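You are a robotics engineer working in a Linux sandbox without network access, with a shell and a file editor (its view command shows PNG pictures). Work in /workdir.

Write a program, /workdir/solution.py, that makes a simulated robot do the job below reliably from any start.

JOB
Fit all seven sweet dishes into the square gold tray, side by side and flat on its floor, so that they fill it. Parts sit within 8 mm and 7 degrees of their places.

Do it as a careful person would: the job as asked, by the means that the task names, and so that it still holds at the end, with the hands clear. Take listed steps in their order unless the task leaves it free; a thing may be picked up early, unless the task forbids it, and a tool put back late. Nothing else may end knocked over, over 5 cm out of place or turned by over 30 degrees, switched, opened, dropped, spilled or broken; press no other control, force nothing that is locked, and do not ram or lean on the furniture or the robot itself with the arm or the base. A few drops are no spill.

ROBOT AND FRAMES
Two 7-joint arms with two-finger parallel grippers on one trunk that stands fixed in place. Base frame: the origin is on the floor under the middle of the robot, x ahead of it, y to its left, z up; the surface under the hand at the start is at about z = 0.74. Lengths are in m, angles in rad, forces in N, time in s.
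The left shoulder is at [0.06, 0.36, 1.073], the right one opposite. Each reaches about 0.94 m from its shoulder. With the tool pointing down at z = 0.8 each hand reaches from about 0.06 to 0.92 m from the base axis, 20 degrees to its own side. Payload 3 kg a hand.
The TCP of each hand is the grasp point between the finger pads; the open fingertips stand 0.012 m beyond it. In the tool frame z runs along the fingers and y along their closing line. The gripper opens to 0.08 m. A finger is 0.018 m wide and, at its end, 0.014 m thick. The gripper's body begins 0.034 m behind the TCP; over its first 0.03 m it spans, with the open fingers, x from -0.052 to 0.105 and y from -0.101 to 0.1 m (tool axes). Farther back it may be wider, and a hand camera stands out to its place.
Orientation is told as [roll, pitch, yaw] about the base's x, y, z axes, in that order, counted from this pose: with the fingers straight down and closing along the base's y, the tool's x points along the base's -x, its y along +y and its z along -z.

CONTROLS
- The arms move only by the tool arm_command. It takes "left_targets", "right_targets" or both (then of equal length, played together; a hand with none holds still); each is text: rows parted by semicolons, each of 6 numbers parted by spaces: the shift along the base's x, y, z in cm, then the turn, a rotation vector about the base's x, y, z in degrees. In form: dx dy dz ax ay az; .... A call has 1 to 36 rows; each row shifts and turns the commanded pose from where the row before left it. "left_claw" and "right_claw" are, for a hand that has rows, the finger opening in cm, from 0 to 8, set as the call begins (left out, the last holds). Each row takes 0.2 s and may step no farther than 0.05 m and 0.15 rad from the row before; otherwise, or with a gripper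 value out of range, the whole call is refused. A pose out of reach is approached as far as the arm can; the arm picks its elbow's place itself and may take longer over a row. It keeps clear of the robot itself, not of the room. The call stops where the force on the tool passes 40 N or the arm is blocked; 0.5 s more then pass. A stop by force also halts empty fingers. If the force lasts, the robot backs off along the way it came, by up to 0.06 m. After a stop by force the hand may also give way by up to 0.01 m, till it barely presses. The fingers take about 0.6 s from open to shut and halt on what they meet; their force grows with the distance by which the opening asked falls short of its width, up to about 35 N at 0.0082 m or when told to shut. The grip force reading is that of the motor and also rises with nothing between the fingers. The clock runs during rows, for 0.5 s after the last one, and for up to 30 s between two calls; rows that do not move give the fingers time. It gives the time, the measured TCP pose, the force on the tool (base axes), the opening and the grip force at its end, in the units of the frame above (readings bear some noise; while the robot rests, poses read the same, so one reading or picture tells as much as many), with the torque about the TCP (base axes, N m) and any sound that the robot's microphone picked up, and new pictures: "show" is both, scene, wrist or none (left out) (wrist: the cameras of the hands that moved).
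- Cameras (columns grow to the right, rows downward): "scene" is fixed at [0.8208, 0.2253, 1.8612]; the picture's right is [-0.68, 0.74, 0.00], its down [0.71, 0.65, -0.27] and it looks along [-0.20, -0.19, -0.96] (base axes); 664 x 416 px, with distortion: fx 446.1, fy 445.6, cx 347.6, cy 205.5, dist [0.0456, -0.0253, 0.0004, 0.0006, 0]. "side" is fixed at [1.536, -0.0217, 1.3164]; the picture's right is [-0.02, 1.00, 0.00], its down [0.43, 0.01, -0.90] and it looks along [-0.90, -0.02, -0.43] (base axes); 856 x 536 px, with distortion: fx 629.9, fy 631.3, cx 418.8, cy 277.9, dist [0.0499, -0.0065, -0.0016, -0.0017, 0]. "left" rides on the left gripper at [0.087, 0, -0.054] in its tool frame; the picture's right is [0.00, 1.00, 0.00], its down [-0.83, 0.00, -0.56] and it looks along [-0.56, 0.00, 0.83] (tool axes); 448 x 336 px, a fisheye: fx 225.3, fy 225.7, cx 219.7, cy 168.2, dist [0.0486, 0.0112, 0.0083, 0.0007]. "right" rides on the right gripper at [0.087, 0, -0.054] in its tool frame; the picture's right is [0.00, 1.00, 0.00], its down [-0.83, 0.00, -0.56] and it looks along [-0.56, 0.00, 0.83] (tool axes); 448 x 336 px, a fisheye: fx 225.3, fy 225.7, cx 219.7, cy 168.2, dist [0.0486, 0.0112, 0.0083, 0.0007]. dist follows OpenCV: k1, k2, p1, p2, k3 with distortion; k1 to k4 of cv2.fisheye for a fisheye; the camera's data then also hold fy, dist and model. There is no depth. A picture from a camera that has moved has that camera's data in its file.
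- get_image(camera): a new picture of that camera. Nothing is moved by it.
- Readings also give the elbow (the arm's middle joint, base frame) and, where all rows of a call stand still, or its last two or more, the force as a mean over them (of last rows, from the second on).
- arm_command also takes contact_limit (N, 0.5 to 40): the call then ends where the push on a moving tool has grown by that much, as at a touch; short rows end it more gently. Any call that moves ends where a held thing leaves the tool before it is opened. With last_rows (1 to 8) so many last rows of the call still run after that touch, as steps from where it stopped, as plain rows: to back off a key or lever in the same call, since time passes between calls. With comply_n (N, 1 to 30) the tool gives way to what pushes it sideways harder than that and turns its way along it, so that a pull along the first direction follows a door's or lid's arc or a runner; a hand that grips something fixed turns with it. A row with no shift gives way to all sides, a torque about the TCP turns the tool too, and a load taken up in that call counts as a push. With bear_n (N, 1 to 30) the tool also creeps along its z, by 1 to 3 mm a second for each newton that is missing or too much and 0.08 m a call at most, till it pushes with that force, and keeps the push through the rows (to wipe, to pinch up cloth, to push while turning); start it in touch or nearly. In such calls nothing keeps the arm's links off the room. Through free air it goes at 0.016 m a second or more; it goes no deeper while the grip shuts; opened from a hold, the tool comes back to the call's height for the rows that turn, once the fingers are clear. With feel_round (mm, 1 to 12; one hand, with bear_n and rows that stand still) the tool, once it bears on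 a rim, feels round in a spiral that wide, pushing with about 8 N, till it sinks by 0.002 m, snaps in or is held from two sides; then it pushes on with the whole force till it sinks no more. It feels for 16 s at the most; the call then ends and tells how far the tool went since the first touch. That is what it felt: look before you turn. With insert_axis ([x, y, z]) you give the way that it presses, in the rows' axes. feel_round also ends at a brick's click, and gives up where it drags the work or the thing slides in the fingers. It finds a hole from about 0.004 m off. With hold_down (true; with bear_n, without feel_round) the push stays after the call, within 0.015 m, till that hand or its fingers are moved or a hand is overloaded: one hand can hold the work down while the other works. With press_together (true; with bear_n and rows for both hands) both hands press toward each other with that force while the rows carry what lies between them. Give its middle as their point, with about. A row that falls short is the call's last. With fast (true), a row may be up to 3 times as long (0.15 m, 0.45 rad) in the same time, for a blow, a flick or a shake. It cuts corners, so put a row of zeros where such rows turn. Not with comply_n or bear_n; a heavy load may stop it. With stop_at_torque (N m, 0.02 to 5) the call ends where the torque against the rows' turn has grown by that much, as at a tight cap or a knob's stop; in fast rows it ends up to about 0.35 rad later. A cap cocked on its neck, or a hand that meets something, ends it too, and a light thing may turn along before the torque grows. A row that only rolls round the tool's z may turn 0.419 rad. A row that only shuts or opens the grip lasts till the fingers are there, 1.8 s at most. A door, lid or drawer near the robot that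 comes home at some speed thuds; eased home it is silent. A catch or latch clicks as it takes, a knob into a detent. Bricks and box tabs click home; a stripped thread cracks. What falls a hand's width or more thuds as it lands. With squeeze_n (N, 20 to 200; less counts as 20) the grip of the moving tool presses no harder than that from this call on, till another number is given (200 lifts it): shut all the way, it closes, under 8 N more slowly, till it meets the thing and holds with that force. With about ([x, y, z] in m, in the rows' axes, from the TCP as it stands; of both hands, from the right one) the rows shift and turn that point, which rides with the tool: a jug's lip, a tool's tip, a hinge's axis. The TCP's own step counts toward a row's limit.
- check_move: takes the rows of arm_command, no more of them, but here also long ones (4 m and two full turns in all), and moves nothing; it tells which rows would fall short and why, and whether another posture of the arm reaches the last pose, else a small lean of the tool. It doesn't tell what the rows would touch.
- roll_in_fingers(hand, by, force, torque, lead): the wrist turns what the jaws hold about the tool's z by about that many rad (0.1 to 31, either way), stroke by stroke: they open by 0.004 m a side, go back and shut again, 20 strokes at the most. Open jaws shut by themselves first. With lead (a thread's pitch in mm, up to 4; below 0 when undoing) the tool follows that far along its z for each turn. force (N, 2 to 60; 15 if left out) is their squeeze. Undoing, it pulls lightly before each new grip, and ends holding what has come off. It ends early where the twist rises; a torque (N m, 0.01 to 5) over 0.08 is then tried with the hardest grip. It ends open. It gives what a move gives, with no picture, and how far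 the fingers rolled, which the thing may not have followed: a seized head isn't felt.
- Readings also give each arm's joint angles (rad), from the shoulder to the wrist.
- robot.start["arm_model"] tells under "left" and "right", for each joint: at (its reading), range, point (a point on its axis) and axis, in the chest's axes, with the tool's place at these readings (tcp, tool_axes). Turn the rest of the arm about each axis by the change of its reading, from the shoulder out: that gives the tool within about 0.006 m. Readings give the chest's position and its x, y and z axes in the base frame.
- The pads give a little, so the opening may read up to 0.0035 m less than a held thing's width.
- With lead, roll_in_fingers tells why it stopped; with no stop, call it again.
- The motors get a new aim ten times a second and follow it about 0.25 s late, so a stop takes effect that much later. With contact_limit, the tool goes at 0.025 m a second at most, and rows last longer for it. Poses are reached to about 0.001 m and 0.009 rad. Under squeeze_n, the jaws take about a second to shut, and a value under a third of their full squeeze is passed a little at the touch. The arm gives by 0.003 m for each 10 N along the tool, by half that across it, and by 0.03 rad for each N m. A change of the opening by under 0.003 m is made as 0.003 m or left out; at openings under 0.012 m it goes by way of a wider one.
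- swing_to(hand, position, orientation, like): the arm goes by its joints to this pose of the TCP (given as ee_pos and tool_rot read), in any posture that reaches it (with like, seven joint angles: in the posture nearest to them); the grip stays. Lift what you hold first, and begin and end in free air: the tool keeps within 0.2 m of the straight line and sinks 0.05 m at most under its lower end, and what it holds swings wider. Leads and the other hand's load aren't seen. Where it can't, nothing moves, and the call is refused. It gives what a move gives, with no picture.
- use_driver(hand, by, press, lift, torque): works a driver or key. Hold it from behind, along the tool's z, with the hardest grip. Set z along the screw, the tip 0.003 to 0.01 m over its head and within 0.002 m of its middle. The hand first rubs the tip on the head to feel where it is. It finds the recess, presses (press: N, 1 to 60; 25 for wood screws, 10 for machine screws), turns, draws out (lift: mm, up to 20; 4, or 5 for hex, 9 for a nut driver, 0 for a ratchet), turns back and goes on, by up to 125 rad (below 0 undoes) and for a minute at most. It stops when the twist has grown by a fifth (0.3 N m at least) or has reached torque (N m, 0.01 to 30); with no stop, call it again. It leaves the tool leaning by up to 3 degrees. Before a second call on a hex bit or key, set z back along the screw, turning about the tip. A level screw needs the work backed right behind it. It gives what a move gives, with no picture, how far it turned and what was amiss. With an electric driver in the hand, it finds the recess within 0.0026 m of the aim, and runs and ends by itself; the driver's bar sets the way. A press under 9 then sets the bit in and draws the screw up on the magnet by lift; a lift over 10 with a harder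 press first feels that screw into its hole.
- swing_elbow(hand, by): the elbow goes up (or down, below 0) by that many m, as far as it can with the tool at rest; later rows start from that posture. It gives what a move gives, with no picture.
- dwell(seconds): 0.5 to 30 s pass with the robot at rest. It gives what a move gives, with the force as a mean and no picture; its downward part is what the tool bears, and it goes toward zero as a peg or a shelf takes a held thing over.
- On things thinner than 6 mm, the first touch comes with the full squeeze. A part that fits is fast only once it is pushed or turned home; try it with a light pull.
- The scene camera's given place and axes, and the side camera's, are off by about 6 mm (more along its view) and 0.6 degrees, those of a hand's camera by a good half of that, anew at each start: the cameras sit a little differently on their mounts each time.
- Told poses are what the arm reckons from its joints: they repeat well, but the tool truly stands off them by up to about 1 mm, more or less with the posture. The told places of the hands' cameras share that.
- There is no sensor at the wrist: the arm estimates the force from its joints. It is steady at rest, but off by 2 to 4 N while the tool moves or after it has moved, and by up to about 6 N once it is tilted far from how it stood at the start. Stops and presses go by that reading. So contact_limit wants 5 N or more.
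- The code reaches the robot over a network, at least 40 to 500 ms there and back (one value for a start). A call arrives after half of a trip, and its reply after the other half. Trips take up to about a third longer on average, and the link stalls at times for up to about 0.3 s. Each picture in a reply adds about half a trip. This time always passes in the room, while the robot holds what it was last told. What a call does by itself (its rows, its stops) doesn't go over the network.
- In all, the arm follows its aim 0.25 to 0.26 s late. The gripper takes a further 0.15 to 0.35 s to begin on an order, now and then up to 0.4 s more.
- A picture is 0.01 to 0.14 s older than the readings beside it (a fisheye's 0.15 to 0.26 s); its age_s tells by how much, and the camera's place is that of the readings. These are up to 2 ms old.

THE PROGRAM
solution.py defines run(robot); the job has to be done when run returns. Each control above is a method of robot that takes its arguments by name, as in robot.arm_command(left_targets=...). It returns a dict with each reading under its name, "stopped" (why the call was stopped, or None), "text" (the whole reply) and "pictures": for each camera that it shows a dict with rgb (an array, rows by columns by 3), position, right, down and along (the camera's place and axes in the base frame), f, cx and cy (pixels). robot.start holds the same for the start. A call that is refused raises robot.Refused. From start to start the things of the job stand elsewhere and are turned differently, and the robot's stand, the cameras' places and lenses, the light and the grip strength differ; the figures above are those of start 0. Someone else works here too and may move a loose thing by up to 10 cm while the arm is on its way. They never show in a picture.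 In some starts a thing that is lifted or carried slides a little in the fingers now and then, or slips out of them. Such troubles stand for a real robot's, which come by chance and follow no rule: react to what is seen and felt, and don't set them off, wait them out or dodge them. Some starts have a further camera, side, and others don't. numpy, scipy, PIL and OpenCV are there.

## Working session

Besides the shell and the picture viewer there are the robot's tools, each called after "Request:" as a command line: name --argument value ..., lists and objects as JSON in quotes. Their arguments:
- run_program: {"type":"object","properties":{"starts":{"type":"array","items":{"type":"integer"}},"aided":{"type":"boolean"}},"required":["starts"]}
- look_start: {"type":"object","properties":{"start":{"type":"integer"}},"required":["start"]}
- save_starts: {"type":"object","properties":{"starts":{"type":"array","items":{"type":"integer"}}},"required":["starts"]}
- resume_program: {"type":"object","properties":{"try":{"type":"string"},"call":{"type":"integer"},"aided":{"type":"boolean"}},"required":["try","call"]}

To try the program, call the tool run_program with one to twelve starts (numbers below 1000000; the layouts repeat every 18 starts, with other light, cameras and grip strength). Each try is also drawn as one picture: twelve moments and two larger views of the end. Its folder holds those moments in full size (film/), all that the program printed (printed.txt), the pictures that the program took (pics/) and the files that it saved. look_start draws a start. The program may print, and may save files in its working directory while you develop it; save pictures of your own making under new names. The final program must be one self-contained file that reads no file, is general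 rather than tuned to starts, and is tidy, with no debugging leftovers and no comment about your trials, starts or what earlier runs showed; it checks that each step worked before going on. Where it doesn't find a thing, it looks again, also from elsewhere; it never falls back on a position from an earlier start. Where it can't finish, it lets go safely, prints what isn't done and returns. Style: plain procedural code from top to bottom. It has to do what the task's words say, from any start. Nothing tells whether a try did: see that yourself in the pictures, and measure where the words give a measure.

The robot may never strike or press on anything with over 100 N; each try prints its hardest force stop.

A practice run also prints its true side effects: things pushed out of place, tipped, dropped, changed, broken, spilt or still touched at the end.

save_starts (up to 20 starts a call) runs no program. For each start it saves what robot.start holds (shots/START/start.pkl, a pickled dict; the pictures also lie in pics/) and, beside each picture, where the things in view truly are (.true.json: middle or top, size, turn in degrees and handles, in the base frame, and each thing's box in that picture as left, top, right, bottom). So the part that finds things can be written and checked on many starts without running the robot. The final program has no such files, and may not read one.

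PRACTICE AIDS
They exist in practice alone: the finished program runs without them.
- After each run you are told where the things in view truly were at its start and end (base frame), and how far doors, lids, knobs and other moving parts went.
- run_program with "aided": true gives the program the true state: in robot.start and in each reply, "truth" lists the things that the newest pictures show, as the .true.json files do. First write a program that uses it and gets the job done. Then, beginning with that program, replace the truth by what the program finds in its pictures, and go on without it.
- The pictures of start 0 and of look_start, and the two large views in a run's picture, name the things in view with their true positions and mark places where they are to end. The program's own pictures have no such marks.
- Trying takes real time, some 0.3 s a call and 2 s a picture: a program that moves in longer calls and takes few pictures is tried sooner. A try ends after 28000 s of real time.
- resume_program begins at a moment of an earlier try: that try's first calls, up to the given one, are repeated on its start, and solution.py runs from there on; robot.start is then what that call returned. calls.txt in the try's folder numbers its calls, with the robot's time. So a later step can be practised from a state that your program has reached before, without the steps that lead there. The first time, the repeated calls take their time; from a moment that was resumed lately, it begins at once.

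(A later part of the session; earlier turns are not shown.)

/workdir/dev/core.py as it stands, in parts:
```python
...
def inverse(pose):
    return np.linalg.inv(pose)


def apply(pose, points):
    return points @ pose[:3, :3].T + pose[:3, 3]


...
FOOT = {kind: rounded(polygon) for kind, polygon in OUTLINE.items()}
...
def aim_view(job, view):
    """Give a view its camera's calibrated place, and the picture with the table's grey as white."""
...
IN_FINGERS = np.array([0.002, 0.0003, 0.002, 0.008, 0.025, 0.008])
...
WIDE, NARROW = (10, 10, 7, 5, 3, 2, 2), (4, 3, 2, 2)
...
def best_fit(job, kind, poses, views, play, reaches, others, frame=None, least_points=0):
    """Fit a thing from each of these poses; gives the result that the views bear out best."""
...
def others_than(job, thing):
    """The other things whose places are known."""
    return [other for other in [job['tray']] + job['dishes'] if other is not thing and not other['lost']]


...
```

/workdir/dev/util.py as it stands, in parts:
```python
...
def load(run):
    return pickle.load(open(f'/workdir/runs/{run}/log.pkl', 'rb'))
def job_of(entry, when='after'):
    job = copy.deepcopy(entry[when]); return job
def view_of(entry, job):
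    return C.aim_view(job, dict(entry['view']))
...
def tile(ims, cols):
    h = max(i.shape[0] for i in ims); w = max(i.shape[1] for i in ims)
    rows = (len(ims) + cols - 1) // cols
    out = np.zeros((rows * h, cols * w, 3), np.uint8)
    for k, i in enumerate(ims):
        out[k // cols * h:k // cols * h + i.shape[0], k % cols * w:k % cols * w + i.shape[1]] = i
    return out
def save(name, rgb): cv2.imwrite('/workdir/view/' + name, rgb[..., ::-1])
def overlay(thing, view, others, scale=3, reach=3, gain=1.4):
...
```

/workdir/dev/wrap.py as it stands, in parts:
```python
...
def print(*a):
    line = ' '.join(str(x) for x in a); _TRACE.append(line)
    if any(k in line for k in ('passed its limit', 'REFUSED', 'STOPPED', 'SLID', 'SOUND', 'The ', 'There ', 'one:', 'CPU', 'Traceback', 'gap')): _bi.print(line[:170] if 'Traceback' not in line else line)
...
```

Request:
run_program --starts '[224,205,212,216,40,41,42,43,44,45,46,47]' --aided true

```text
start 224: the program ran to its end; ended at 316 s after 197 calls; force stops 0; side effects: none; picture: runs/023_start224/film.png
truly, at the start (base frame, m): gold sweet tray middle [0.639, -0.004, 0.751], turned -85.0 degrees; large teal dish middle [0.617, 0.211, 0.767], turned -4.0 degrees; large teal dish middle [0.595, -0.21, 0.767], turned 175.0 degrees; cream dish middle [0.449, -0.423, 0.767], turned -119.0 degrees; slanted blue dish middle [0.806, -0.402, 0.767], turned -49.0 degrees; small pink dish middle [0.822, 0.182, 0.767], turned 91.0 degrees; square yellow dish middle [0.522, 0.474, 0.767], turned 123.0 degrees; small pink dish middle [0.442, 0.189, 0.767], turned 118.0 degrees; sweet set carton middle [0.9, 0.42, 0.79], turned -87.0 degrees
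truly, at the end (base frame, m): gold sweet tray middle [0.639, -0.004, 0.751], turned -85.0 degrees; large teal dish middle [0.633, 0.052, 0.775], turned -175.0 degrees; large teal dish middle [0.582, -0.008, 0.775], turned -85.0 degrees; cream dish middle [0.729, -0.08, 0.775], turned -131.0 degrees; slanted blue dish middle [0.618, -0.091, 0.775], turned 5.0 degrees; small pink dish middle [0.641, -0.034, 0.775], turned 5.0 degrees; square yellow dish middle [0.694, 0.0, 0.775], turned 50.0 degrees; small pink dish middle [0.718, 0.06, 0.775], turned 95.0 degrees
Done: all seven dishes lie flat in the tray, side by side.
CPU 35 s elbow (-0.3891, 154.0)

start 205: the program ran to its end; ended at 427 s after 238 calls; force stops 0; side effects: none; picture: runs/023_start205/film.png
truly, at the start (base frame, m): gold sweet tray middle [0.677, 0.056, 0.751], turned -101.0 degrees; large teal dish middle [0.643, 0.305, 0.767], turned 7.0 degrees; large teal dish middle [0.751, -0.174, 0.767], turned 177.0 degrees; cream dish middle [0.582, -0.358, 0.767], turned 74.0 degrees; slanted blue dish middle [0.811, -0.325, 0.767], turned -117.0 degrees; small pink dish middle [0.641, 0.452, 0.767], turned 35.0 degrees; square yellow dish middle [0.511, 0.53, 0.767], turned 69.0 degrees; small pink dish middle [0.366, 0.262, 0.767], turned 103.0 degrees
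truly, at the end (base frame, m): gold sweet tray middle [0.677, 0.056, 0.751], turned -101.0 degrees; large teal dish middle [0.69, 0.112, 0.775], turned 169.0 degrees; large teal dish middle [0.621, 0.069, 0.775], turned -101.0 degrees; cream dish middle [0.743, -0.041, 0.775], turned -146.0 degrees; slanted blue dish middle [0.634, -0.021, 0.775], turned -12.0 degrees; small pink dish middle [0.771, 0.095, 0.775], turned 79.0 degrees; square yellow dish middle [0.732, 0.046, 0.775], turned 34.0 degrees; small pink dish middle [0.671, 0.029, 0.775], turned -12.0 degrees
    grip square 0.74 n 89 starts 9 d [ 3.2 -0.6 -5.6] [ 0.7 -0.2 -0.2] SLID
    grip square 0.83 n 74 starts 63 d [ 7.3 -0.1 -9.3] [-0.   2.  -0.1] SLID
    grip square 0.73 n 93 starts 63 d [-7.5  0.1 10.1] [-0.2 -2.6  0.3] SLID
Done: all seven dishes lie flat in the tray, side by side.
CPU 45 s elbow (-0.3513, 25.5)

start 212: the program ran to its end; ended at 332 s after 199 calls; force stops 0; side effects: none; picture: runs/023_start212/film.png
truly, at the start (base frame, m): gold sweet tray middle [0.658, -0.002, 0.751], turned -83.0 degrees; large teal dish middle [0.667, 0.228, 0.767], turned 0.0 degrees; large teal dish middle [0.673, -0.209, 0.767], turned 179.0 degrees; cream dish middle [0.359, -0.28, 0.767], turned 113.0 degrees; slanted blue dish middle [0.802, -0.366, 0.767], turned -150.0 degrees; small pink dish middle [0.756, 0.351, 0.767], turned 52.0 degrees; square yellow dish middle [0.507, 0.423, 0.767], turned 167.0 degrees; small pink dish middle [0.447, 0.159, 0.767], turned -37.0 degrees; sweet set carton middle [0.95, 0.42, 0.79], turned -87.0 degrees
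truly, at the end (base frame, m): gold sweet tray middle [0.658, -0.002, 0.751], turned -83.0 degrees; large teal dish middle [0.651, 0.055, 0.775], turned -173.0 degrees; large teal dish middle [0.601, -0.009, 0.775], turned -82.0 degrees; cream dish middle [0.752, -0.074, 0.775], turned -128.0 degrees; slanted blue dish middle [0.642, -0.088, 0.775], turned -173.0 degrees; small pink dish middle [0.735, 0.064, 0.775], turned 98.0 degrees; square yellow dish middle [0.713, 0.005, 0.775], turned 52.0 degrees; small pink dish middle [0.662, -0.031, 0.775], turned 8.0 degrees
Done: all seven dishes lie flat in the tray, side by side.
CPU 34 s elbow (-0.3512, 25.0)

start 216: the program ran to its end; ended at 361 s after 198 calls; force stops 0; side effects: none; picture: runs/023_start216/film.png
truly, at the start (base frame, m): gold sweet tray middle [0.653, 0.024, 0.751], turned -90.0 degrees; large teal dish middle [0.667, 0.222, 0.767], turned 2.0 degrees; large teal dish middle [0.64, -0.223, 0.767], turned 173.0 degrees; cream dish middle [0.571, -0.433, 0.767], turned -20.0 degrees; slanted blue dish middle [0.762, -0.448, 0.767], turned 92.0 degrees; small pink dish middle [0.829, 0.23, 0.767], turned 71.0 degrees; square yellow dish middle [0.692, 0.431, 0.767], turned -62.0 degrees; small pink dish middle [0.483, 0.234, 0.767], turned -177.0 degrees
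truly, at the end (base frame, m): gold sweet tray middle [0.653, 0.024, 0.751], turned -90.0 degrees; large teal dish middle [0.652, 0.081, 0.775], turned 180.0 degrees; large teal dish middle [0.595, 0.024, 0.775], turned -90.0 degrees; cream dish middle [0.736, -0.059, 0.775], turned -135.0 degrees; slanted blue dish middle [0.626, -0.06, 0.775], turned 180.0 degrees; small pink dish middle [0.652, -0.005, 0.775], turned 0.0 degrees; square yellow dish middle [0.708, 0.024, 0.775], turned -45.0 degrees; small pink dish middle [0.738, 0.08, 0.775], turned 90.0 degrees
Done: all seven dishes lie flat in the tray, side by side.
CPU 31 s elbow (-0.3819, 178.9)

start 40: the program ran to its end; ended at 343 s after 226 calls; force stops 0; side effects: none; picture: runs/023_start40/film.png
truly, at the start (base frame, m): gold sweet tray middle [0.606, -0.075, 0.751], turned -90.0 degrees; large teal dish middle [0.557, 0.131, 0.767], turned 4.0 degrees; large teal dish middle [0.586, -0.274, 0.767], turned -179.0 degrees; cream dish middle [0.471, -0.429, 0.767], turned 64.0 degrees; slanted blue dish middle [0.855, -0.305, 0.767], turned 70.0 degrees; small pink dish middle [0.714, 0.258, 0.767], turned 82.0 degrees; square yellow dish middle [0.723, 0.4, 0.767], turned -102.0 degrees; small pink dish middle [0.54, 0.334, 0.767], turned 134.0 degrees; sweet set carton middle [0.9, 0.37, 0.79], turned -87.0 degrees
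truly, at the end (base frame, m): gold sweet tray middle [0.606, -0.075, 0.751], turned -90.0 degrees; large teal dish middle [0.606, -0.017, 0.775], turned 180.0 degrees; large teal dish middle [0.548, -0.074, 0.775], turned -91.0 degrees; cream dish middle [0.688, -0.159, 0.775], turned -136.0 degrees; slanted blue dish middle [0.577, -0.158, 0.775], turned 179.0 degrees; small pink dish middle [0.605, -0.103, 0.775], turned 0.0 degrees; square yellow dish middle [0.661, -0.075, 0.775], turned -135.0 degrees; small pink dish middle [0.691, -0.019, 0.775], turned 90.0 degrees
The large dish is no longer seen where it was.
    grip large 0.93 n 167 starts 1 d [-0.8  0.2 -1.7] [0.  0.1 0. ] SLID
The slanted dish slipped out of the fingers.
Done: all seven dishes lie flat in the tray, side by side.
CPU 34 s elbow (-0.3948, 165.2)

start 41: the program ran to its end; ended at 350 s after 196 calls; force stops 0; side effects: none; picture: runs/023_start41/film.png
truly, at the start (base frame, m): gold sweet tray middle [0.517, 0.107, 0.751], turned 11.0 degrees; large teal dish middle [0.655, 0.328, 0.767], turned -9.0 degrees; large teal dish middle [0.677, -0.128, 0.767], turned 173.0 degrees; cream dish middle [0.461, -0.301, 0.767], turned -111.0 degrees; slanted blue dish middle [0.638, -0.239, 0.767], turned 2.0 degrees; small pink dish middle [0.739, 0.487, 0.767], turned 73.0 degrees; square yellow dish middle [0.579, 0.55, 0.767], turned 90.0 degrees; small pink dish middle [0.465, 0.495, 0.767], turned 55.0 degrees
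truly, at the end (base frame, m): gold sweet tray middle [0.517, 0.107, 0.751], turned 11.0 degrees; large teal dish middle [0.505, 0.161, 0.775], turned -169.0 degrees; large teal dish middle [0.46, 0.095, 0.775], turned -79.0 degrees; cream dish middle [0.614, 0.041, 0.775], turned -124.0 degrees; slanted blue dish middle [0.507, 0.019, 0.775], turned 11.0 degrees; small pink dish middle [0.59, 0.179, 0.775], turned 101.0 degrees; square yellow dish middle [0.571, 0.117, 0.775], turned -34.0 degrees; small pink dish middle [0.523, 0.078, 0.775], turned 10.0 degrees
Done: all seven dishes lie flat in the tray, side by side.
CPU 34 s elbow (-0.3519, 25.9)

start 42: the program ran to its end; ended at 328 s after 198 calls; force stops 0; side effects: none; picture: runs/023_start42/film.png
truly, at the start (base frame, m): gold sweet tray middle [0.627, 0.113, 0.751], turned -1.0 degrees; large teal dish middle [0.562, 0.345, 0.767], turned 5.0 degrees; large teal dish middle [0.536, -0.1, 0.767], turned 165.0 degrees; cream dish middle [0.458, -0.308, 0.767], turned 139.0 degrees; slanted blue dish middle [0.697, -0.302, 0.767], turned -73.0 degrees; small pink dish middle [0.715, 0.365, 0.767], turned 55.0 degrees; square yellow dish middle [0.704, 0.551, 0.767], turned 28.0 degrees; small pink dish middle [0.531, 0.571, 0.767], turned 116.0 degrees
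truly, at the end (base frame, m): gold sweet tray middle [0.627, 0.113, 0.751], turned -1.0 degrees; large teal dish middle [0.627, 0.17, 0.775], turned 179.0 degrees; large teal dish middle [0.569, 0.114, 0.775], turned -90.0 degrees; cream dish middle [0.709, 0.03, 0.775], turned -136.0 degrees; slanted blue dish middle [0.598, 0.03, 0.775], turned -1.0 degrees; small pink dish middle [0.625, 0.085, 0.775], turned -1.0 degrees; square yellow dish middle [0.682, 0.113, 0.775], turned -46.0 degrees; small pink dish middle [0.713, 0.169, 0.775], turned 89.0 degrees
Done: all seven dishes lie flat in the tray, side by side.
CPU 31 s elbow (-0.3511, 23.6)

start 43: the program ran to its end; ended at 375 s after 198 calls; force stops 0; side effects: none; picture: runs/023_start43/film.png
truly, at the start (base frame, m): gold sweet tray middle [0.677, 0.056, 0.751], turned -101.0 degrees; large teal dish middle [0.643, 0.305, 0.767], turned 7.0 degrees; large teal dish middle [0.751, -0.174, 0.767], turned 177.0 degrees; cream dish middle [0.582, -0.358, 0.767], turned 74.0 degrees; slanted blue dish middle [0.811, -0.325, 0.767], turned -117.0 degrees; small pink dish middle [0.641, 0.452, 0.767], turned 35.0 degrees; square yellow dish middle [0.511, 0.53, 0.767], turned 69.0 degrees; small pink dish middle [0.366, 0.262, 0.767], turned 103.0 degrees; sweet set carton middle [0.95, 0.47, 0.79], turned -87.0 degrees
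truly, at the end (base frame, m): gold sweet tray middle [0.677, 0.056, 0.751], turned -101.0 degrees; large teal dish middle [0.689, 0.112, 0.775], turned 169.0 degrees; large teal dish middle [0.621, 0.068, 0.775], turned -101.0 degrees; cream dish middle [0.742, -0.042, 0.775], turned -146.0 degrees; slanted blue dish middle [0.634, -0.021, 0.775], turned -12.0 degrees; small pink dish middle [0.772, 0.093, 0.775], turned 79.0 degrees; square yellow dish middle [0.731, 0.045, 0.775], turned -57.0 degrees; small pink dish middle [0.671, 0.029, 0.775], turned -11.0 degrees
Done: all seven dishes lie flat in the tray, side by side.
CPU 28 s elbow (-0.3521, 27.5)

start 44: the program ran to its end; ended at 306 s after 197 calls; force stops 0; side effects: none; picture: runs/023_start44/film.png
truly, at the start (base frame, m): gold sweet tray middle [0.639, -0.004, 0.751], turned -85.0 degrees; large teal dish middle [0.617, 0.211, 0.767], turned -4.0 degrees; large teal dish middle [0.595, -0.21, 0.767], turned 175.0 degrees; cream dish middle [0.449, -0.423, 0.767], turned -119.0 degrees; slanted blue dish middle [0.806, -0.402, 0.767], turned -49.0 degrees; small pink dish middle [0.822, 0.182, 0.767], turned 91.0 degrees; square yellow dish middle [0.522, 0.474, 0.767], turned 123.0 degrees; small pink dish middle [0.442, 0.189, 0.767], turned 118.0 degrees; sweet set carton middle [0.9, 0.42, 0.79], turned -87.0 degrees
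truly, at the end (base frame, m): gold sweet tray middle [0.639, -0.004, 0.751], turned -85.0 degrees; large teal dish middle [0.633, 0.052, 0.775], turned -175.0 degrees; large teal dish middle [0.582, -0.009, 0.775], turned -85.0 degrees; cream dish middle [0.728, -0.08, 0.775], turned -130.0 degrees; slanted blue dish middle [0.619, -0.09, 0.775], turned 5.0 degrees; small pink dish middle [0.641, -0.033, 0.775], turned 5.0 degrees; square yellow dish middle [0.694, 0.0, 0.775], turned 140.0 degrees; small pink dish middle [0.718, 0.06, 0.775], turned 95.0 degrees
Done: all seven dishes lie flat in the tray, side by side.
CPU 34 s elbow (-0.3889, 149.7)

start 45: the program ran to its end; ended at 312 s after 198 calls; force stops 0; side effects: none; picture: runs/023_start45/film.png
truly, at the start (base frame, m): gold sweet tray middle [0.536, 0.054, 0.751], turned 82.0 degrees; large teal dish middle [0.638, 0.304, 0.767], turned -2.0 degrees; large teal dish middle [0.504, -0.193, 0.767], turned -157.0 degrees; cream dish middle [0.569, -0.377, 0.767], turned 132.0 degrees; slanted blue dish middle [0.772, -0.401, 0.767], turned 178.0 degrees; small pink dish middle [0.747, 0.45, 0.767], turned -9.0 degrees; square yellow dish middle [0.612, 0.452, 0.767], turned 32.0 degrees; small pink dish middle [0.415, 0.465, 0.767], turned 47.0 degrees
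truly, at the end (base frame, m): gold sweet tray middle [0.536, 0.054, 0.751], turned 82.0 degrees; large teal dish middle [0.544, 0.112, 0.775], turned 172.0 degrees; large teal dish middle [0.479, 0.063, 0.775], turned -98.0 degrees; cream dish middle [0.606, -0.039, 0.775], turned -143.0 degrees; slanted blue dish middle [0.498, -0.026, 0.775], turned -8.0 degrees; small pink dish middle [0.531, 0.025, 0.775], turned -8.0 degrees; square yellow dish middle [0.591, 0.046, 0.775], turned 37.0 degrees; small pink dish middle [0.628, 0.098, 0.775], turned 82.0 degrees
Done: all seven dishes lie flat in the tray, side by side.
CPU 32 s elbow (-0.3549, 149.3)

start 46: the program ran to its end; ended at 346 s after 197 calls; force stops 0; side effects: none; picture: runs/023_start46/film.png
truly, at the start (base frame, m): gold sweet tray middle [0.591, -0.061, 0.751], turned -176.0 degrees; large teal dish middle [0.573, 0.146, 0.767], turned -6.0 degrees; large teal dish middle [0.546, -0.289, 0.767], turned 173.0 degrees; cream dish middle [0.446, -0.464, 0.767], turned -165.0 degrees; slanted blue dish middle [0.717, -0.482, 0.767], turned -121.0 degrees; small pink dish middle [0.716, 0.22, 0.767], turned 87.0 degrees; square yellow dish middle [0.677, 0.431, 0.767], turned 145.0 degrees; small pink dish middle [0.554, 0.305, 0.767], turned -41.0 degrees; sweet set carton middle [0.9, 0.37, 0.79], turned -87.0 degrees
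truly, at the end (base frame, m): gold sweet tray middle [0.591, -0.061, 0.751], turned -176.0 degrees; large teal dish middle [0.586, -0.004, 0.775], turned -176.0 degrees; large teal dish middle [0.534, -0.065, 0.775], turned -86.0 degrees; cream dish middle [0.679, -0.138, 0.775], turned -131.0 degrees; slanted blue dish middle [0.57, -0.146, 0.775], turned -176.0 degrees; small pink dish middle [0.672, 0.001, 0.775], turned 94.0 degrees; square yellow dish middle [0.646, -0.055, 0.775], turned 49.0 degrees; small pink dish middle [0.594, -0.089, 0.775], turned 4.0 degrees
Done: all seven dishes lie flat in the tray, side by side.
CPU 33 s elbow (-0.403, 172.2)

start 47: the program ran to its end; ended at 471 s after 271 calls; force stops 0; side effects: none; picture: runs/023_start47/film.png
truly, at the start (base frame, m): gold sweet tray middle [0.653, -0.014, 0.751], turned -85.0 degrees; large teal dish middle [0.627, 0.206, 0.767], turned 9.0 degrees; large teal dish middle [0.704, -0.231, 0.767], turned 5.0 degrees; cream dish middle [0.514, -0.398, 0.767], turned 168.0 degrees; slanted blue dish middle [0.716, -0.403, 0.767], turned 40.0 degrees; small pink dish middle [0.855, 0.199, 0.767], turned 76.0 degrees; square yellow dish middle [0.744, 0.429, 0.767], turned 151.0 degrees; small pink dish middle [0.601, 0.343, 0.767], turned 8.0 degrees
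truly, at the end (base frame, m): gold sweet tray middle [0.653, -0.014, 0.751], turned -85.0 degrees; large teal dish middle [0.648, 0.044, 0.775], turned -175.0 degrees; large teal dish middle [0.596, -0.018, 0.775], turned -85.0 degrees; cream dish middle [0.741, -0.09, 0.775], turned -131.0 degrees; slanted blue dish middle [0.631, -0.099, 0.775], turned 5.0 degrees; small pink dish middle [0.911, 0.186, 0.765], turned 76.0 degrees; square yellow dish middle [0.708, -0.008, 0.775], turned 139.0 degrees; small pink dish middle [0.733, 0.05, 0.775], turned 95.0 degrees
The small dish slipped out of the fingers.
Not done: the small dish is not found. Dishes not in their places: small.
CPU 94 s elbow (-0.367, 154.9)
```

```bash
cd /workdir; tail -48 runs/023_start47/trace.txt | grep -v "look .* views_of\|sweep" | cut -c1-200; echo; grep -n -A34 "choose_grasp.*square" runs/023_start205/trace.txt | cut -c1-230 | head -42; cd dev; cat > t_47.py <<'E'
from util import *
from core import *
L=load('023_start47')
k=[i for i,e in enumerate(L) if e['who']=='views_of'][0]
for i in range(k-2,k+3):
    print(i,L[i]['who'],[t for t in L[i]['truth'] if 'small' in t['name']])
save('a.png',tile([L[i]['view']['rgb'] for i in (k-1,k,k+1,k+3,k+5,k+7)],3))
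E
python3 t_47.py
```

```text
    confirm small True 1.00 n 108 d [ 0.7 -0.1 -0. ] 0.1
  move left t 246.3 ok err [-0.2  0.3  0.4] 0.20 deg at [0.6018, 0.3355, 0.786] F [-1.5, -0.9, 0.5] w 0.032 
  look 41 look_while_lowering left t 252.4
    grip small 1.00 n 71 starts 1 d [-0.3  0.4  0.2] [-0.2 -0.8  0. ] 
  move left t 257.2 ok err [0.1 0.4 0.5] 0.20 deg at [0.7407, 0.0508, 0.8269] F [0.7, 0.0, -2.2] w 0.0158 
  look 42 look_while_lowering left t 257.2
    grip small 1.00 n 70 starts 1 d [ 0.1 -0.1 -0.3] [ 0.1 -0.  -0. ] 
  move left t 263.2 ok err [0.4 0.3 0.5] 0.18 deg at [0.7411, 0.0508, 0.7943] F [-1.7, 0.3, -0.2] w 0.0158 
  look 43 set_in_tray left t 263.2
    grip small 1.00 n 70 starts 1 d [ 0.3 -0.   0.2] [ 0.  -0.4 -0. ] 
stands 0.0s True [-0.2  0.1]
  look 44 let_go left t 265.9
    confirm small True 1.00 n 90 d [-0.8 -0.2  0. ] -0.2
bring 1.2s === small seated True lost False (0.7408 0.0509 0.7478 yaw 94.4 tilt 0.0)
choose_grasp 0.0s small options 6 left q 0.0 cost 10.4 pitch 0 lean 9 spin 133
  look 45 pick left t 271.6
    confirm small True 1.00 n 94 d [-0.2  1.1  0. ] 0.4
  move left t 275.1 ok err [-0.3 -0.3  0.1] 0.28 deg at [0.862, 0.1975, 0.7857] F [0.3, -0.9, -1.5] w 0.0318 
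  move left t 277.8 FAILED err [ 0.1 -0.4  0.8] 0.19 deg at [0.8624, 0.1973, 0.8666] F [2.0, 0.5, -0.2] w 0.0 ['stopped in row 5 (left hand): the held thing left the tool; the commanded pose is now th
The small dish slipped out of the fingers.
put_down 0.1s small
bring 0.2s === small seated False lost True (0.8695 0.1960 0.8210 yaw 76.6 tilt 9.0)
search 64.7s small False (0.8695 0.1960 0.8210 yaw 76.6 tilt 9.0) sup 0.18
Not done: the small dish is not found. Dishes not in their places: small.
CPU 94 s elbow (-0.367, 154.9)

78:choose_grasp 0.0s square options 9 left q 0.0 cost 6.9 pitch -13 lean 13 spin 93
79-  look 35 pick left t 236.5
80-    confirm square True 0.88 n 174 d [-0.2 -1.4 -0. ] -0.1
81-  move left t 240.2 ok err [-0.2  0.3  0. ] 0.22 deg at [0.5101, 0.5301, 0.7857] F [-1.9, -1.5, -2.1] w 0.0319 
82-  look 36 look_while_lowering left t 249.9
83-    grip square 0.77 n 122 starts 9 d [-0.4  0.2  0.4] [-0.2 -0.2  0.1] 
84-    tray shift [ 0.1 -0.9]
85-  move left t 257.5 ok err [ 0.3  0.4 -0.4] 0.15 deg at [0.7322, 0.0454, 0.8259] F [-1.3, 1.3, -3.3] w 0.016 
86-  look 37 look_while_lowering left t 257.5
87-    grip square 0.74 n 89 starts 9 d [ 3.2 -0.6 -5.6] [ 0.7 -0.2 -0.2] SLID
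88-  move left t 264.4 FAILED err [ 0.2 -0.1  4.6] 0.65 deg at [0.7289, 0.042, 0.7938] F [-0.4, -0.6, -2.7] w 0.016 ["stopped in row 20 (left hand): the force on the tool changed by as much as was asked; the commanded pose now lie
89-  look 38 set_in_tray left t 264.4
90-    grip square 0.83 n 74 starts 63 d [ 7.3 -0.1 -9.3] [-0.   2.  -0.1] SLID
91-stands 0.0s False [10.6 13.2]
92-  look 39 look_while_lowering left t 269.4
93-    grip square 0.55 n 101 starts 63 d [ 0. -0. -0.] [-0. -0. -0.] 
94-  move left t 276.2 FAILED err [-0.2 -0.1  4.3] 0.20 deg at [0.7205, 0.0362, 0.8186] F [-0.1, -0.8, -1.5] w 0.016 ["stopped in row 12 (left hand): the force on the tool changed by as much as was asked; the commanded pose now li
95-  look 40 look_while_lowering left t 279.0
96-    grip square 0.59 n 119 starts 63 d [ 0. -0. -0.] [-0. -0. -0.] 
97-  move left t 286.1 FAILED err [0.4 0.1 3.8] 0.64 deg at [0.7214, 0.0366, 0.8181] F [-1.1, -0.1, -3.3] w 0.016 ["stopped in row 12 (left hand): the force on the tool changed by as much as was asked; the commanded pose now lies 
98-  look 41 look_while_lowering left t 288.9
99-    grip square 0.56 n 118 starts 63 d [ 0. -0. -0.] [-0. -0. -0.] 
100-  move left t 295.9 FAILED err [0.8 0.3 3.6] 0.64 deg at [0.7217, 0.0368, 0.8179] F [-0.5, 0.5, -2.4] w 0.016 ["stopped in row 13 (left hand): the force on the tool changed by as much as was asked; the commanded pose now lies 
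101-  look 42 put_down left t 302.5
102-    grip square 0.73 n 93 starts 63 d [-7.5  0.1 10.1] [-0.2 -2.6  0.3] SLID
103-  move left t 312.1 FAILED err [-0.2 -0.3  4. ] 0.49 deg at [0.5042, 0.0854, 0.7864] F [-2.0, -0.7, -2.2] w 0.016 ["stopped in row 26 (left hand): the force on the tool changed by as much as was asked; the commanded pose now l
104-put_down 2.2s square
105-  look 43 let_go left t 314.8
106-    confirm square True 0.86 n 178 d [ 3.1  0.7 -0. ] 0.1
107-bring 12.6s === square seated False lost False (0.5035 0.0855 0.7400 yaw 0.0 tilt 0.0)
108:choose_grasp 0.0s square options 110 left q 3.0 cost 0.3 pitch 0 lean 0 spin -13
109-  look 44 pick left t 322.2
110-    confirm square True 0.82 n 154 d [ 0.5 -0.1 -0. ] 0.2
111-  move left t 325.9 ok err [0.3 0.4 0.2] 0.18 deg at [0.5043, 0.0858, 0.7862] F [-1.4, -2.7, -1.2] w 0.0319 
112-  look 45 look_while_lowering left t 331.0
113-    grip square 0.96 n 114 starts 1 d [0.1 0.1 0.3] [-0. -0. -0.] 
114-  move left t 336.0 ok err [ 0.2  0.  -0.5] 0.25 deg at [0.7318, 0.0454, 0.826] F [-1.1, -0.4, -4.1] w 0.016 
115-  look 46 look_while_lowering left t 336.0
116-    grip square 0.98 n 102 starts 1 d [ 0.   0.  -0.1] [ 0.2 -0.8 -0.2] 
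117-  move left t 342.4 ok err [0.5 0.1 0.6] 0.11 deg at [0.7322, 0.0453, 0.7947] F [0.2, -0.6, -2.1] w 0.016 
118-  look 47 set_in_tray left t 342.4
119-    grip square 0.96 n 95 starts 1 d [0.3 0.  0. ] [ 0.  -0.1  0. ] 
44 let_go [{'name': 'small pink dish', 'centre': [0.855, 0.199, 0.767], 'size': [0.091, 0.051, 0.054], 'yaw': 76.0, 'tilt': 0, 'foot_top_z': [0.74, 0.794]}, {'name': 'small pink dish', 'centre': [0.733, 0.05, 0.775], 'size': [0.091, 0.051, 0.054], 'yaw': 95.0, 'tilt': 0, 'foot_top_z': [0.748, 0.802]}]
45 pick [{'name': 'small pink dish', 'centre': [0.855, 0.199, 0.767], 'size': [0.091, 0.051, 0.054], 'yaw': 76.0, 'tilt': 0, 'foot_top_z': [0.74, 0.794]}, {'name': 'small pink dish', 'centre': [0.733, 0.05, 0.775], 'size': [0.091, 0.051, 0.054], 'yaw': 95.0, 'tilt': 0, 'foot_top_z': [0.748, 0.802]}]
46 views_of [{'name': 'small pink dish', 'centre': [0.911, 0.186, 0.765], 'size': [0.091, 0.051, 0.054], 'yaw': 76.0, 'tilt': 90, 'foot_top_z': [0.74, 0.791]}, {'name': 'small pink dish', 'centre': [0.733, 0.05, 0.775], 'size': [0.091, 0.051, 0.054], 'yaw': 95.0, 'tilt': 0, 'foot_top_z': [0.748, 0.802]}]
47 views_of [{'name': 'small pink dish', 'centre': [0.911, 0.186, 0.765], 'size': [0.091, 0.051, 0.054], 'yaw': 76.0, 'tilt': 90, 'foot_top_z': [0.74, 0.791]}, {'name': 'small pink dish', 'centre': [0.733, 0.05, 0.775], 'size': [0.091, 0.051, 0.054], 'yaw': 95.0, 'tilt': 0, 'foot_top_z': [0.748, 0.802]}]
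48 views_of [{'name': 'small pink dish', 'centre': [0.911, 0.186, 0.765], 'size': [0.091, 0.051, 0.054], 'yaw': 76.0, 'tilt': 90, 'foot_top_z': [0.74, 0.791]}, {'name': 'small pink dish', 'centre': [0.733, 0.05, 0.775], 'size': [0.091, 0.051, 0.054], 'yaw': 95.0, 'tilt': 0, 'foot_top_z': [0.748, 0.802]}]
```

View /workdir/view/a.png

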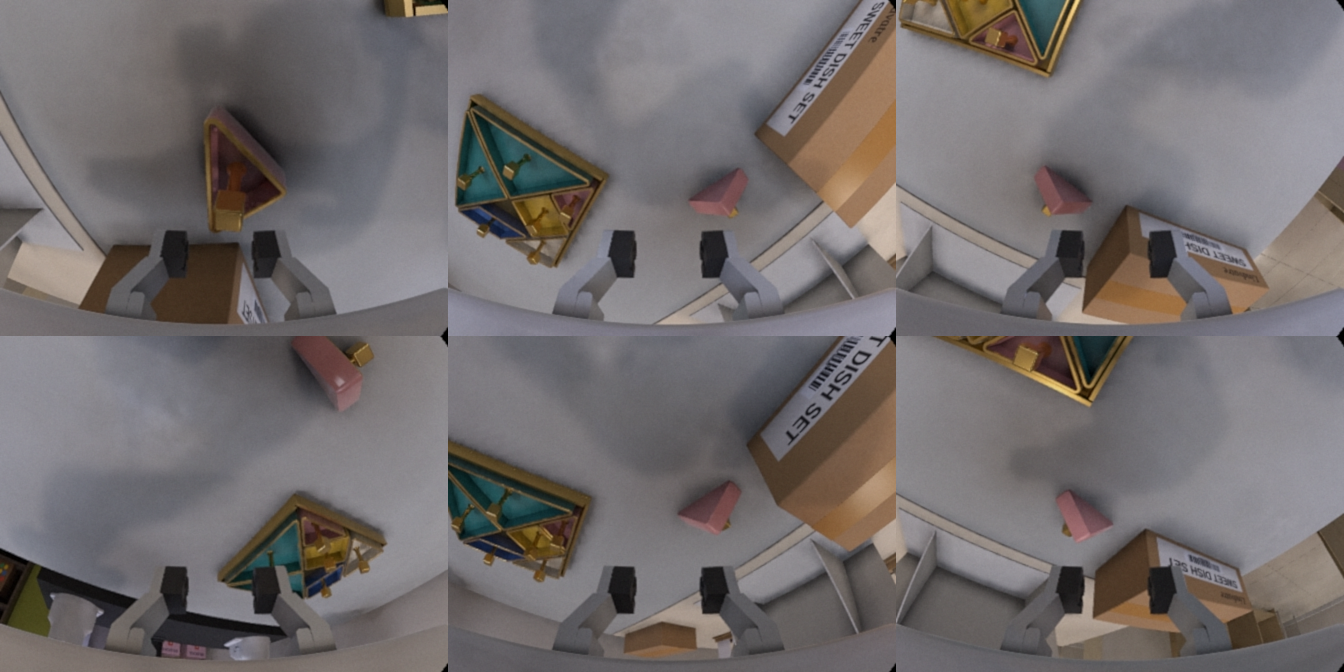

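```bash
cd /workdir/dev; cat > t_205.py <<'E'
from util import *
from core import *
import warnings; warnings.simplefilter('ignore')
L=load('023_start205'); ims=[]
sq=lambda job:[d for d in job['dishes'] if d['kind']=='square'][0]
g0=sq(L[36]['before'])['grip']
for i in (36,37,38,39):
    e=L[i]; job=job_of(e,'before'); d=sq(job); v=view_of(e,job); oth=others_than(job,d)
    t=[t for t in e['truth'] if 'square' in t['name']][0]
    est=v['tool']@sq(e['after'])['grip']; p0=v['tool']@g0
    print(i,t['centre'],t['tilt'],'est',apply(est,np.array([0,0,.027])).round(4),'first grip',apply(p0,np.array([0,0,.027])).round(4))
    for r in (WIDE,NARROW):
        b=best_fit(job,'square',[p0],[v],IN_FINGERS,r,oth,v['tool']); print('   ',round(b['support'],2),b['points'],apply(b['pose'],np.array([0,0,.027])).round(4))
    ims.append(overlay(b,v,oth,2,4,1.1)); ims.append(overlay({'kind':'square','pose':est},v,oth,2,4,1.1))
save('a.png',tile(ims[:6:2]+ims[1:6:2],3))
E
OMP_NUM_THREADS=1 python3 t_205.py
```

```text
36 [0.732, 0.045, 0.892] 0 est [0.7322 0.0449 0.8911] first grip [0.7325 0.0455 0.8914]
    0.75 122 [0.7322 0.0449 0.8911]
    0.77 122 [0.7321 0.0449 0.891 ]
37 [0.732, 0.045, 0.807] 0 est [0.7352 0.0482 0.8114] first grip [0.7324 0.0456 0.8069]
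    0.64 87 [0.7355 0.0484 0.8113]
    0.69 90 [0.7319 0.0451 0.8069]
38 [0.729, 0.042, 0.775] 0 est [0.74   0.0501 0.7868] first grip [0.7291 0.0421 0.7748]
    0.81 91 [0.7283 0.0413 0.7747]
    0.74 89 [0.7286 0.0415 0.7747]
39 [0.722, 0.037, 0.837] 2 est [0.7334 0.0449 0.8483] first grip [0.7223 0.0367 0.8367]
    0.71 107 [0.7216 0.0361 0.8364]
    0.72 108 [0.7216 0.0361 0.8363]
```

View /workdir/view/a.png

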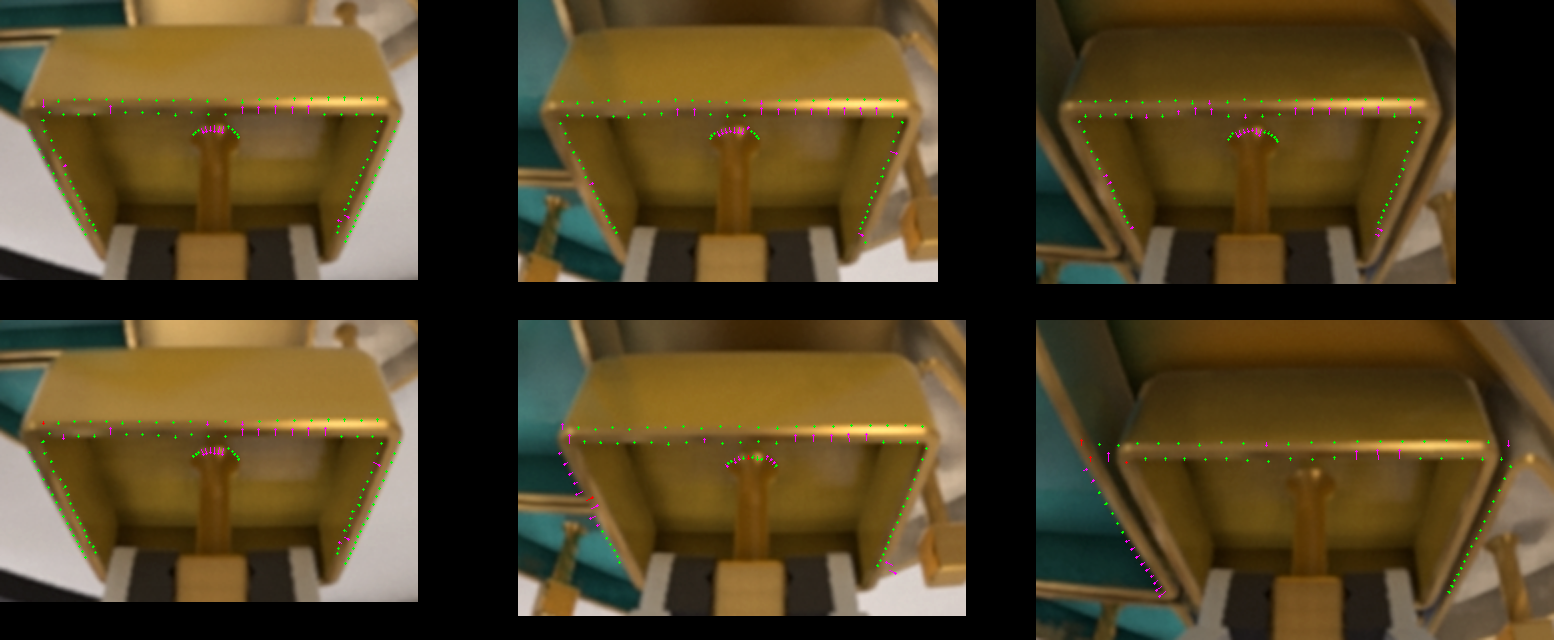

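```bash
cd /workdir/dev; cat > mk_held.py <<'E'
from util import *
from core import *
import glob
NAME={'large':'large','medium':'cream','small':'small','square':'square','slanted':'slanted','back-slanted':'slanted'}
cases=[]
for p in sorted(glob.glob('/workdir/runs/*/log.pkl')):
    run=p.split('/')[-2]
    if run[:3] not in ('013','014','018','022','023'): continue
    L=load(run)
    for i,e in enumerate(L):
        if e['who'] not in('look_while_lowering','set_in_tray') or not e['before']['held'] or e['view']['width']<0.012: continue
        job=job_of(e,'before'); d=job['held']; k=[j for j,x in enumerate(job['dishes']) if x is d][0]
        mid=np.array([*(FOOT[d['kind']].min(0)+FOOT[d['kind']].max(0))/2,0.027]); tool=e['view']['tool']
        ts=[np.array(t['centre']) for t in e['truth'] if NAME[d['kind']] in t['name']]
        if not ts: continue
        c=min(ts,key=lambda c:np.linalg.norm(c-apply(tool@d['grip'],mid)))
        after=e['after']['dishes'][k]['grip']
        cases.append((run,i,job,k,e['view'],after,mid,c))
        a,b=[1000*np.linalg.norm(apply(tool@g,mid)-c) for g in (d['grip'],after)]
        if max(a,b)>3.5: print(run,i,d['kind'],'before %.1f after %.1f'%(a,b),(1000*apply(inverse(tool),c)-1000*apply(d['grip'],mid)).round(1))
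pickle.dump(cases,open('held_cases.pkl','wb')); print(len(cases))
E
OMP_NUM_THREADS=1 python3 mk_held.py
```

```text
013_start11 49 small before 2.4 after 3.6 [ 1.  -0.  -2.2]
013_start13 17 large before 2.8 after 3.5 [ 0.5  0.4 -2.7]
013_start13 18 large before 3.6 after 4.1 [ 0.2 -0.3 -3.6]
013_start15 16 large before 1.4 after 3.7 [ 0.   0.6 -1.3]
013_start15 43 small before 3.5 after 3.3 [ 2.7 -0.9 -2.1]
013_start16 27 large before 3.7 after 3.7 [ 1.5  0.5 -3.3]
013_start16 32 medium before 3.5 after 2.1 [ 1.3  0.2 -3.2]
013_start16 53 square before 3.6 after 3.5 [ 2.4  1.3 -2.4]
013_start16 56 small before 4.3 after 2.4 [ 2.3 -1.7 -3.2]
013_start16 61 small before 3.6 after 3.4 [ 1.7 -1.2 -3. ]
013_start16 62 small before 3.7 after 3.3 [ 2.4 -0.7 -2.8]
013_start7 26 large before 3.4 after 3.6 [ 1.6  0.3 -3. ]
013_start7 40 square before 3.0 after 3.6 [ 1.6  0.1 -2.6]
013_start7 49 small before 4.0 after 4.2 [ 2.4 -0.2 -3.2]
013_start7 50 small before 4.1 after 3.8 [ 2.1 -1.2 -3.3]
014_start18 73 slanted before 3.1 after 5.0 [ 0.  -1.4 -2.8]
014_start18 74 slanted before 4.2 after 0.7 [ 1.6  1.3 -3.7]
014_start18 81 slanted before 2.7 after 5.3 [ 0.6 -1.6 -2.1]
014_start18 82 slanted before 5.5 after 0.7 [ 2.1  1.2 -5. ]
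014_start20 109 small before 1.3 after 4.4 [ 0.8 -0.3  0.9]
014_start20 110 small before 3.9 after 3.7 [ 2.8 -0.8 -2.6]
014_start20 111 small before 4.4 after 3.8 [ 3.4 -1.  -2.6]
022_start214 47 small before 4.0 after 19.0 [ 2.9 -0.7 -2.6]
022_start214 48 small before 18.2 after 18.8 [16.6 -0.3 -7.4]
022_start214 49 small before 19.1 after 19.3 [17.2  0.4 -8.3]
022_start214 50 small before 19.3 after 19.8 [17.3  0.4 -8.6]
022_start214 51 small before 19.4 after 19.6 [17.  -0.5 -9.3]
022_start214 52 small before 19.9 after 19.7 [17.8 -0.1 -8.9]
022_start214 53 small before 19.7 after 20.3 [17.1 -0.4 -9.8]
022_start214 54 small before 20.0 after 19.7 [17.6  0.3 -9.6]
022_start214 55 small before 19.9 after 20.0 [17.5  0.3 -9.5]
022_start214 56 small before 20.4 after 21.0 [ 17.8   0.6 -10.1]
022_start214 57 small before 20.6 after 20.4 [ 17.7  -0.4 -10.5]
022_start214 58 small before 20.6 after 20.6 [ 17.9  -0.4 -10.1]
023_start205 37 square before 0.5 after 6.3 [-0.2  0.  -0.4]
023_start205 38 square before 5.8 after 18.0 [-2.9  0.5  5. ]
023_start205 39 square before 17.9 after 17.9 [-10.6   0.2  14.4]
023_start205 40 square before 18.4 after 18.4 [-11.4   0.9  14.3]
023_start205 41 square before 18.3 after 18.3 [-11.3   0.9  14.4]
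1078
```

```bash
cd /workdir/dev; grep -n -A22 "look 46" ../runs/022_start214/trace.txt | cut -c1-150; cat > t_214.py <<'E'
from util import *
from core import *
import warnings; warnings.simplefilter('ignore')
ims=[];ims2=[]
for run,i,job,k,vw,after,mid,c in pickle.load(open('held_cases.pkl','rb')):
    if run!='022_start214' or i not in (47,48,49): continue
    d=job['dishes'][k]; v=aim_view(job,dict(vw)); oth=others_than(job,d)
    if i==47: g0=d['grip']
    p0=v['tool']@g0
    for r in (WIDE,NARROW):
        b=best_fit(job,'small',[p0],[v],IN_FINGERS,r,oth,v['tool']); print(i,round(b['support'],2),b['points'],(1000*(apply(b['pose'],mid)-c)).round(1))
    ims.append(overlay(b,v,oth,2,4,1.1)); ims2.append(overlay({'kind':'small','pose':v['tool']@after},v,oth,2,4,1.1))
    if i==47: full=v['rgb']
save('a.png',tile(ims+[full]+ims2,4))
E
OMP_NUM_THREADS=1 python3 t_214.py
```

```text
113:  look 46 pick left t 295.9
114-    confirm small True 1.00 n 94 d [ 2.  -0.6  0. ] -0.1
115-  move left t 299.4 ok err [ 0.1 -0.   0.3] 0.09 deg at [0.7266, 0.4424, 0.7859] F [-1.0, 3.4, -1.6] w 0.0319 
116-  look 47 look_while_lowering left t 307.4
117-    grip small 0.66 n 74 starts 63 d [-8.7 -0.   6.1] [  0.  -14.9  -0. ] SLID
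118-    confirm large True 0.73 n 99 d [ 0.2  0.1 -0. ] 0.0
119-    confirm square None 0.57 n 122 d [0. 0. 0.] -0.0
120-    tray shift [-1.2 -0.2]
121-  move left t 314.1 ok err [-0.3  0.3 -0. ] 0.21 deg at [0.7301, 0.1147, 0.8304] F [-2.1, 2.0, -1.1] w 0.0158 
122-  look 48 look_while_lowering left t 314.1
123-    grip small 0.79 n 64 starts 9 d [-0.9 -0.   0.3] [ 0.   0.9 -0. ] 
124-    confirm square None 0.64 n 42 d [0. 0. 0.] 0.0
125-  move left t 320.2 FAILED err [ 0.1 -0.1  7.8] 0.36 deg at [0.731, 0.1144, 0.806] F [-1.8, 0.8, -0.9] w 0.0158 ["stopped in row 16 (left hand): t
126-  look 49 set_in_tray left t 320.2
127-    grip small 0.87 n 57 starts 1 d [-0.3  0.   0.3] [-0.   0.5  0. ] 
128-stands 0.0s False [6.7 7.4]
129-  look 50 look_while_lowering left t 323.3
130-    grip small 0.83 n 58 starts 9 d [-0.6  0.   0.3] [ 0.   0.8 -0. ] 
131-    confirm large None 0.61 n 44 d [0. 0. 0.] -0.0
132-    confirm square None 0.53 n 106 d [0. 0. 0.] 0.0
133-  move left t 328.8 ok err [ 0.7 -0.5 -0.1] 0.20 deg at [0.733, 0.1147, 0.8308] F [-0.2, 2.2, -2.6] w 0.0158 
134-  look 51 look_while_lowering left t 328.8
135-    grip small 1.00 n 28 starts 1 d [-0.5 -0.  -0.1] [ 0.1  0.5 -0. ] 
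47 0.0 15 [-3.6 -1.2 -0.2]
47 0.0 15 [-3.6 -1.2 -0.2]
48 0.0 4 [-3.3 -0.8 -0. ]
48 0.0 4 [-2.3 -0.7 -1.8]
49 0.0 0 [-2.9 -0.  -1.7]
49 0.0 0 [-2.9 -0.  -1.7]
```

View /workdir/view/a.png

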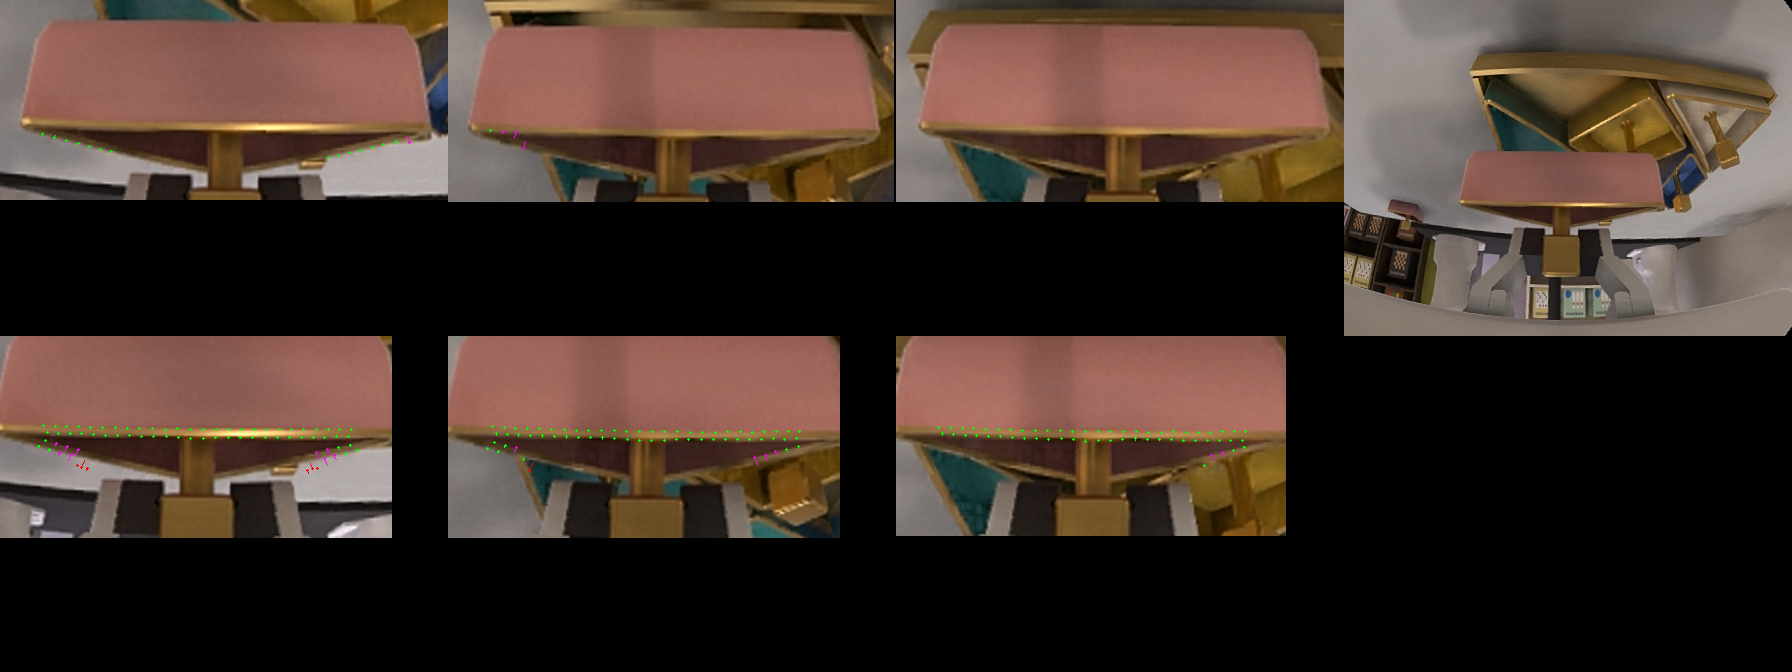

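```bash
cd /workdir/dev; cat > t_real.py <<'E'
from util import *
from core import *
import glob
NAME={'large':'large','medium':'cream','small':'small','square':'square','slanted':'slanted','back-slanted':'slanted'}
n=0
for p in sorted(glob.glob('/workdir/runs/*/log.pkl')):
    run=p.split('/')[-2]
    if run[:3] not in ('008','012','013','014','016','017','018','022','023'): continue
    L=load(run); last=None
    for i,e in enumerate(L):
        if e['who']=='pick': last=None
        if e['who']!='look_while_lowering' or not e['before'].get('held') or e['view']['width']<0.012: continue
        d=e['before']['held']; tool=e['view']['tool']; mid=np.array([*(FOOT[d['kind']].min(0)+FOOT[d['kind']].max(0))/2,0.027])
        ts=[t for t in e['truth'] or [] if NAME[d['kind']] in t['name']]
        if not ts: continue
        t=min(ts,key=lambda t:np.linalg.norm(t['centre']-apply(tool@d['grip'],mid)))
        c=apply(inverse(tool),np.array(t['centre'])); ref=apply(d['grip'],mid) if last is None else last; n+=1
        if np.linalg.norm(c-ref)>(0.0045 if last is None else 0.0025) or (last is None and t['tilt']>=4): print(run,i,d['kind'],'first' if last is None else 'later',(1000*(c-ref)).round(1),'tilt',t['tilt'])
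        last=c
print(n)
E
OMP_NUM_THREADS=1 python3 t_real.py | tail -30
```

```text
012_start6 19 large first [ 1.2  0.2 -5.9] tilt 7
022_start214 47 small first [ 2.9 -0.7 -2.6] tilt 4
1035
```

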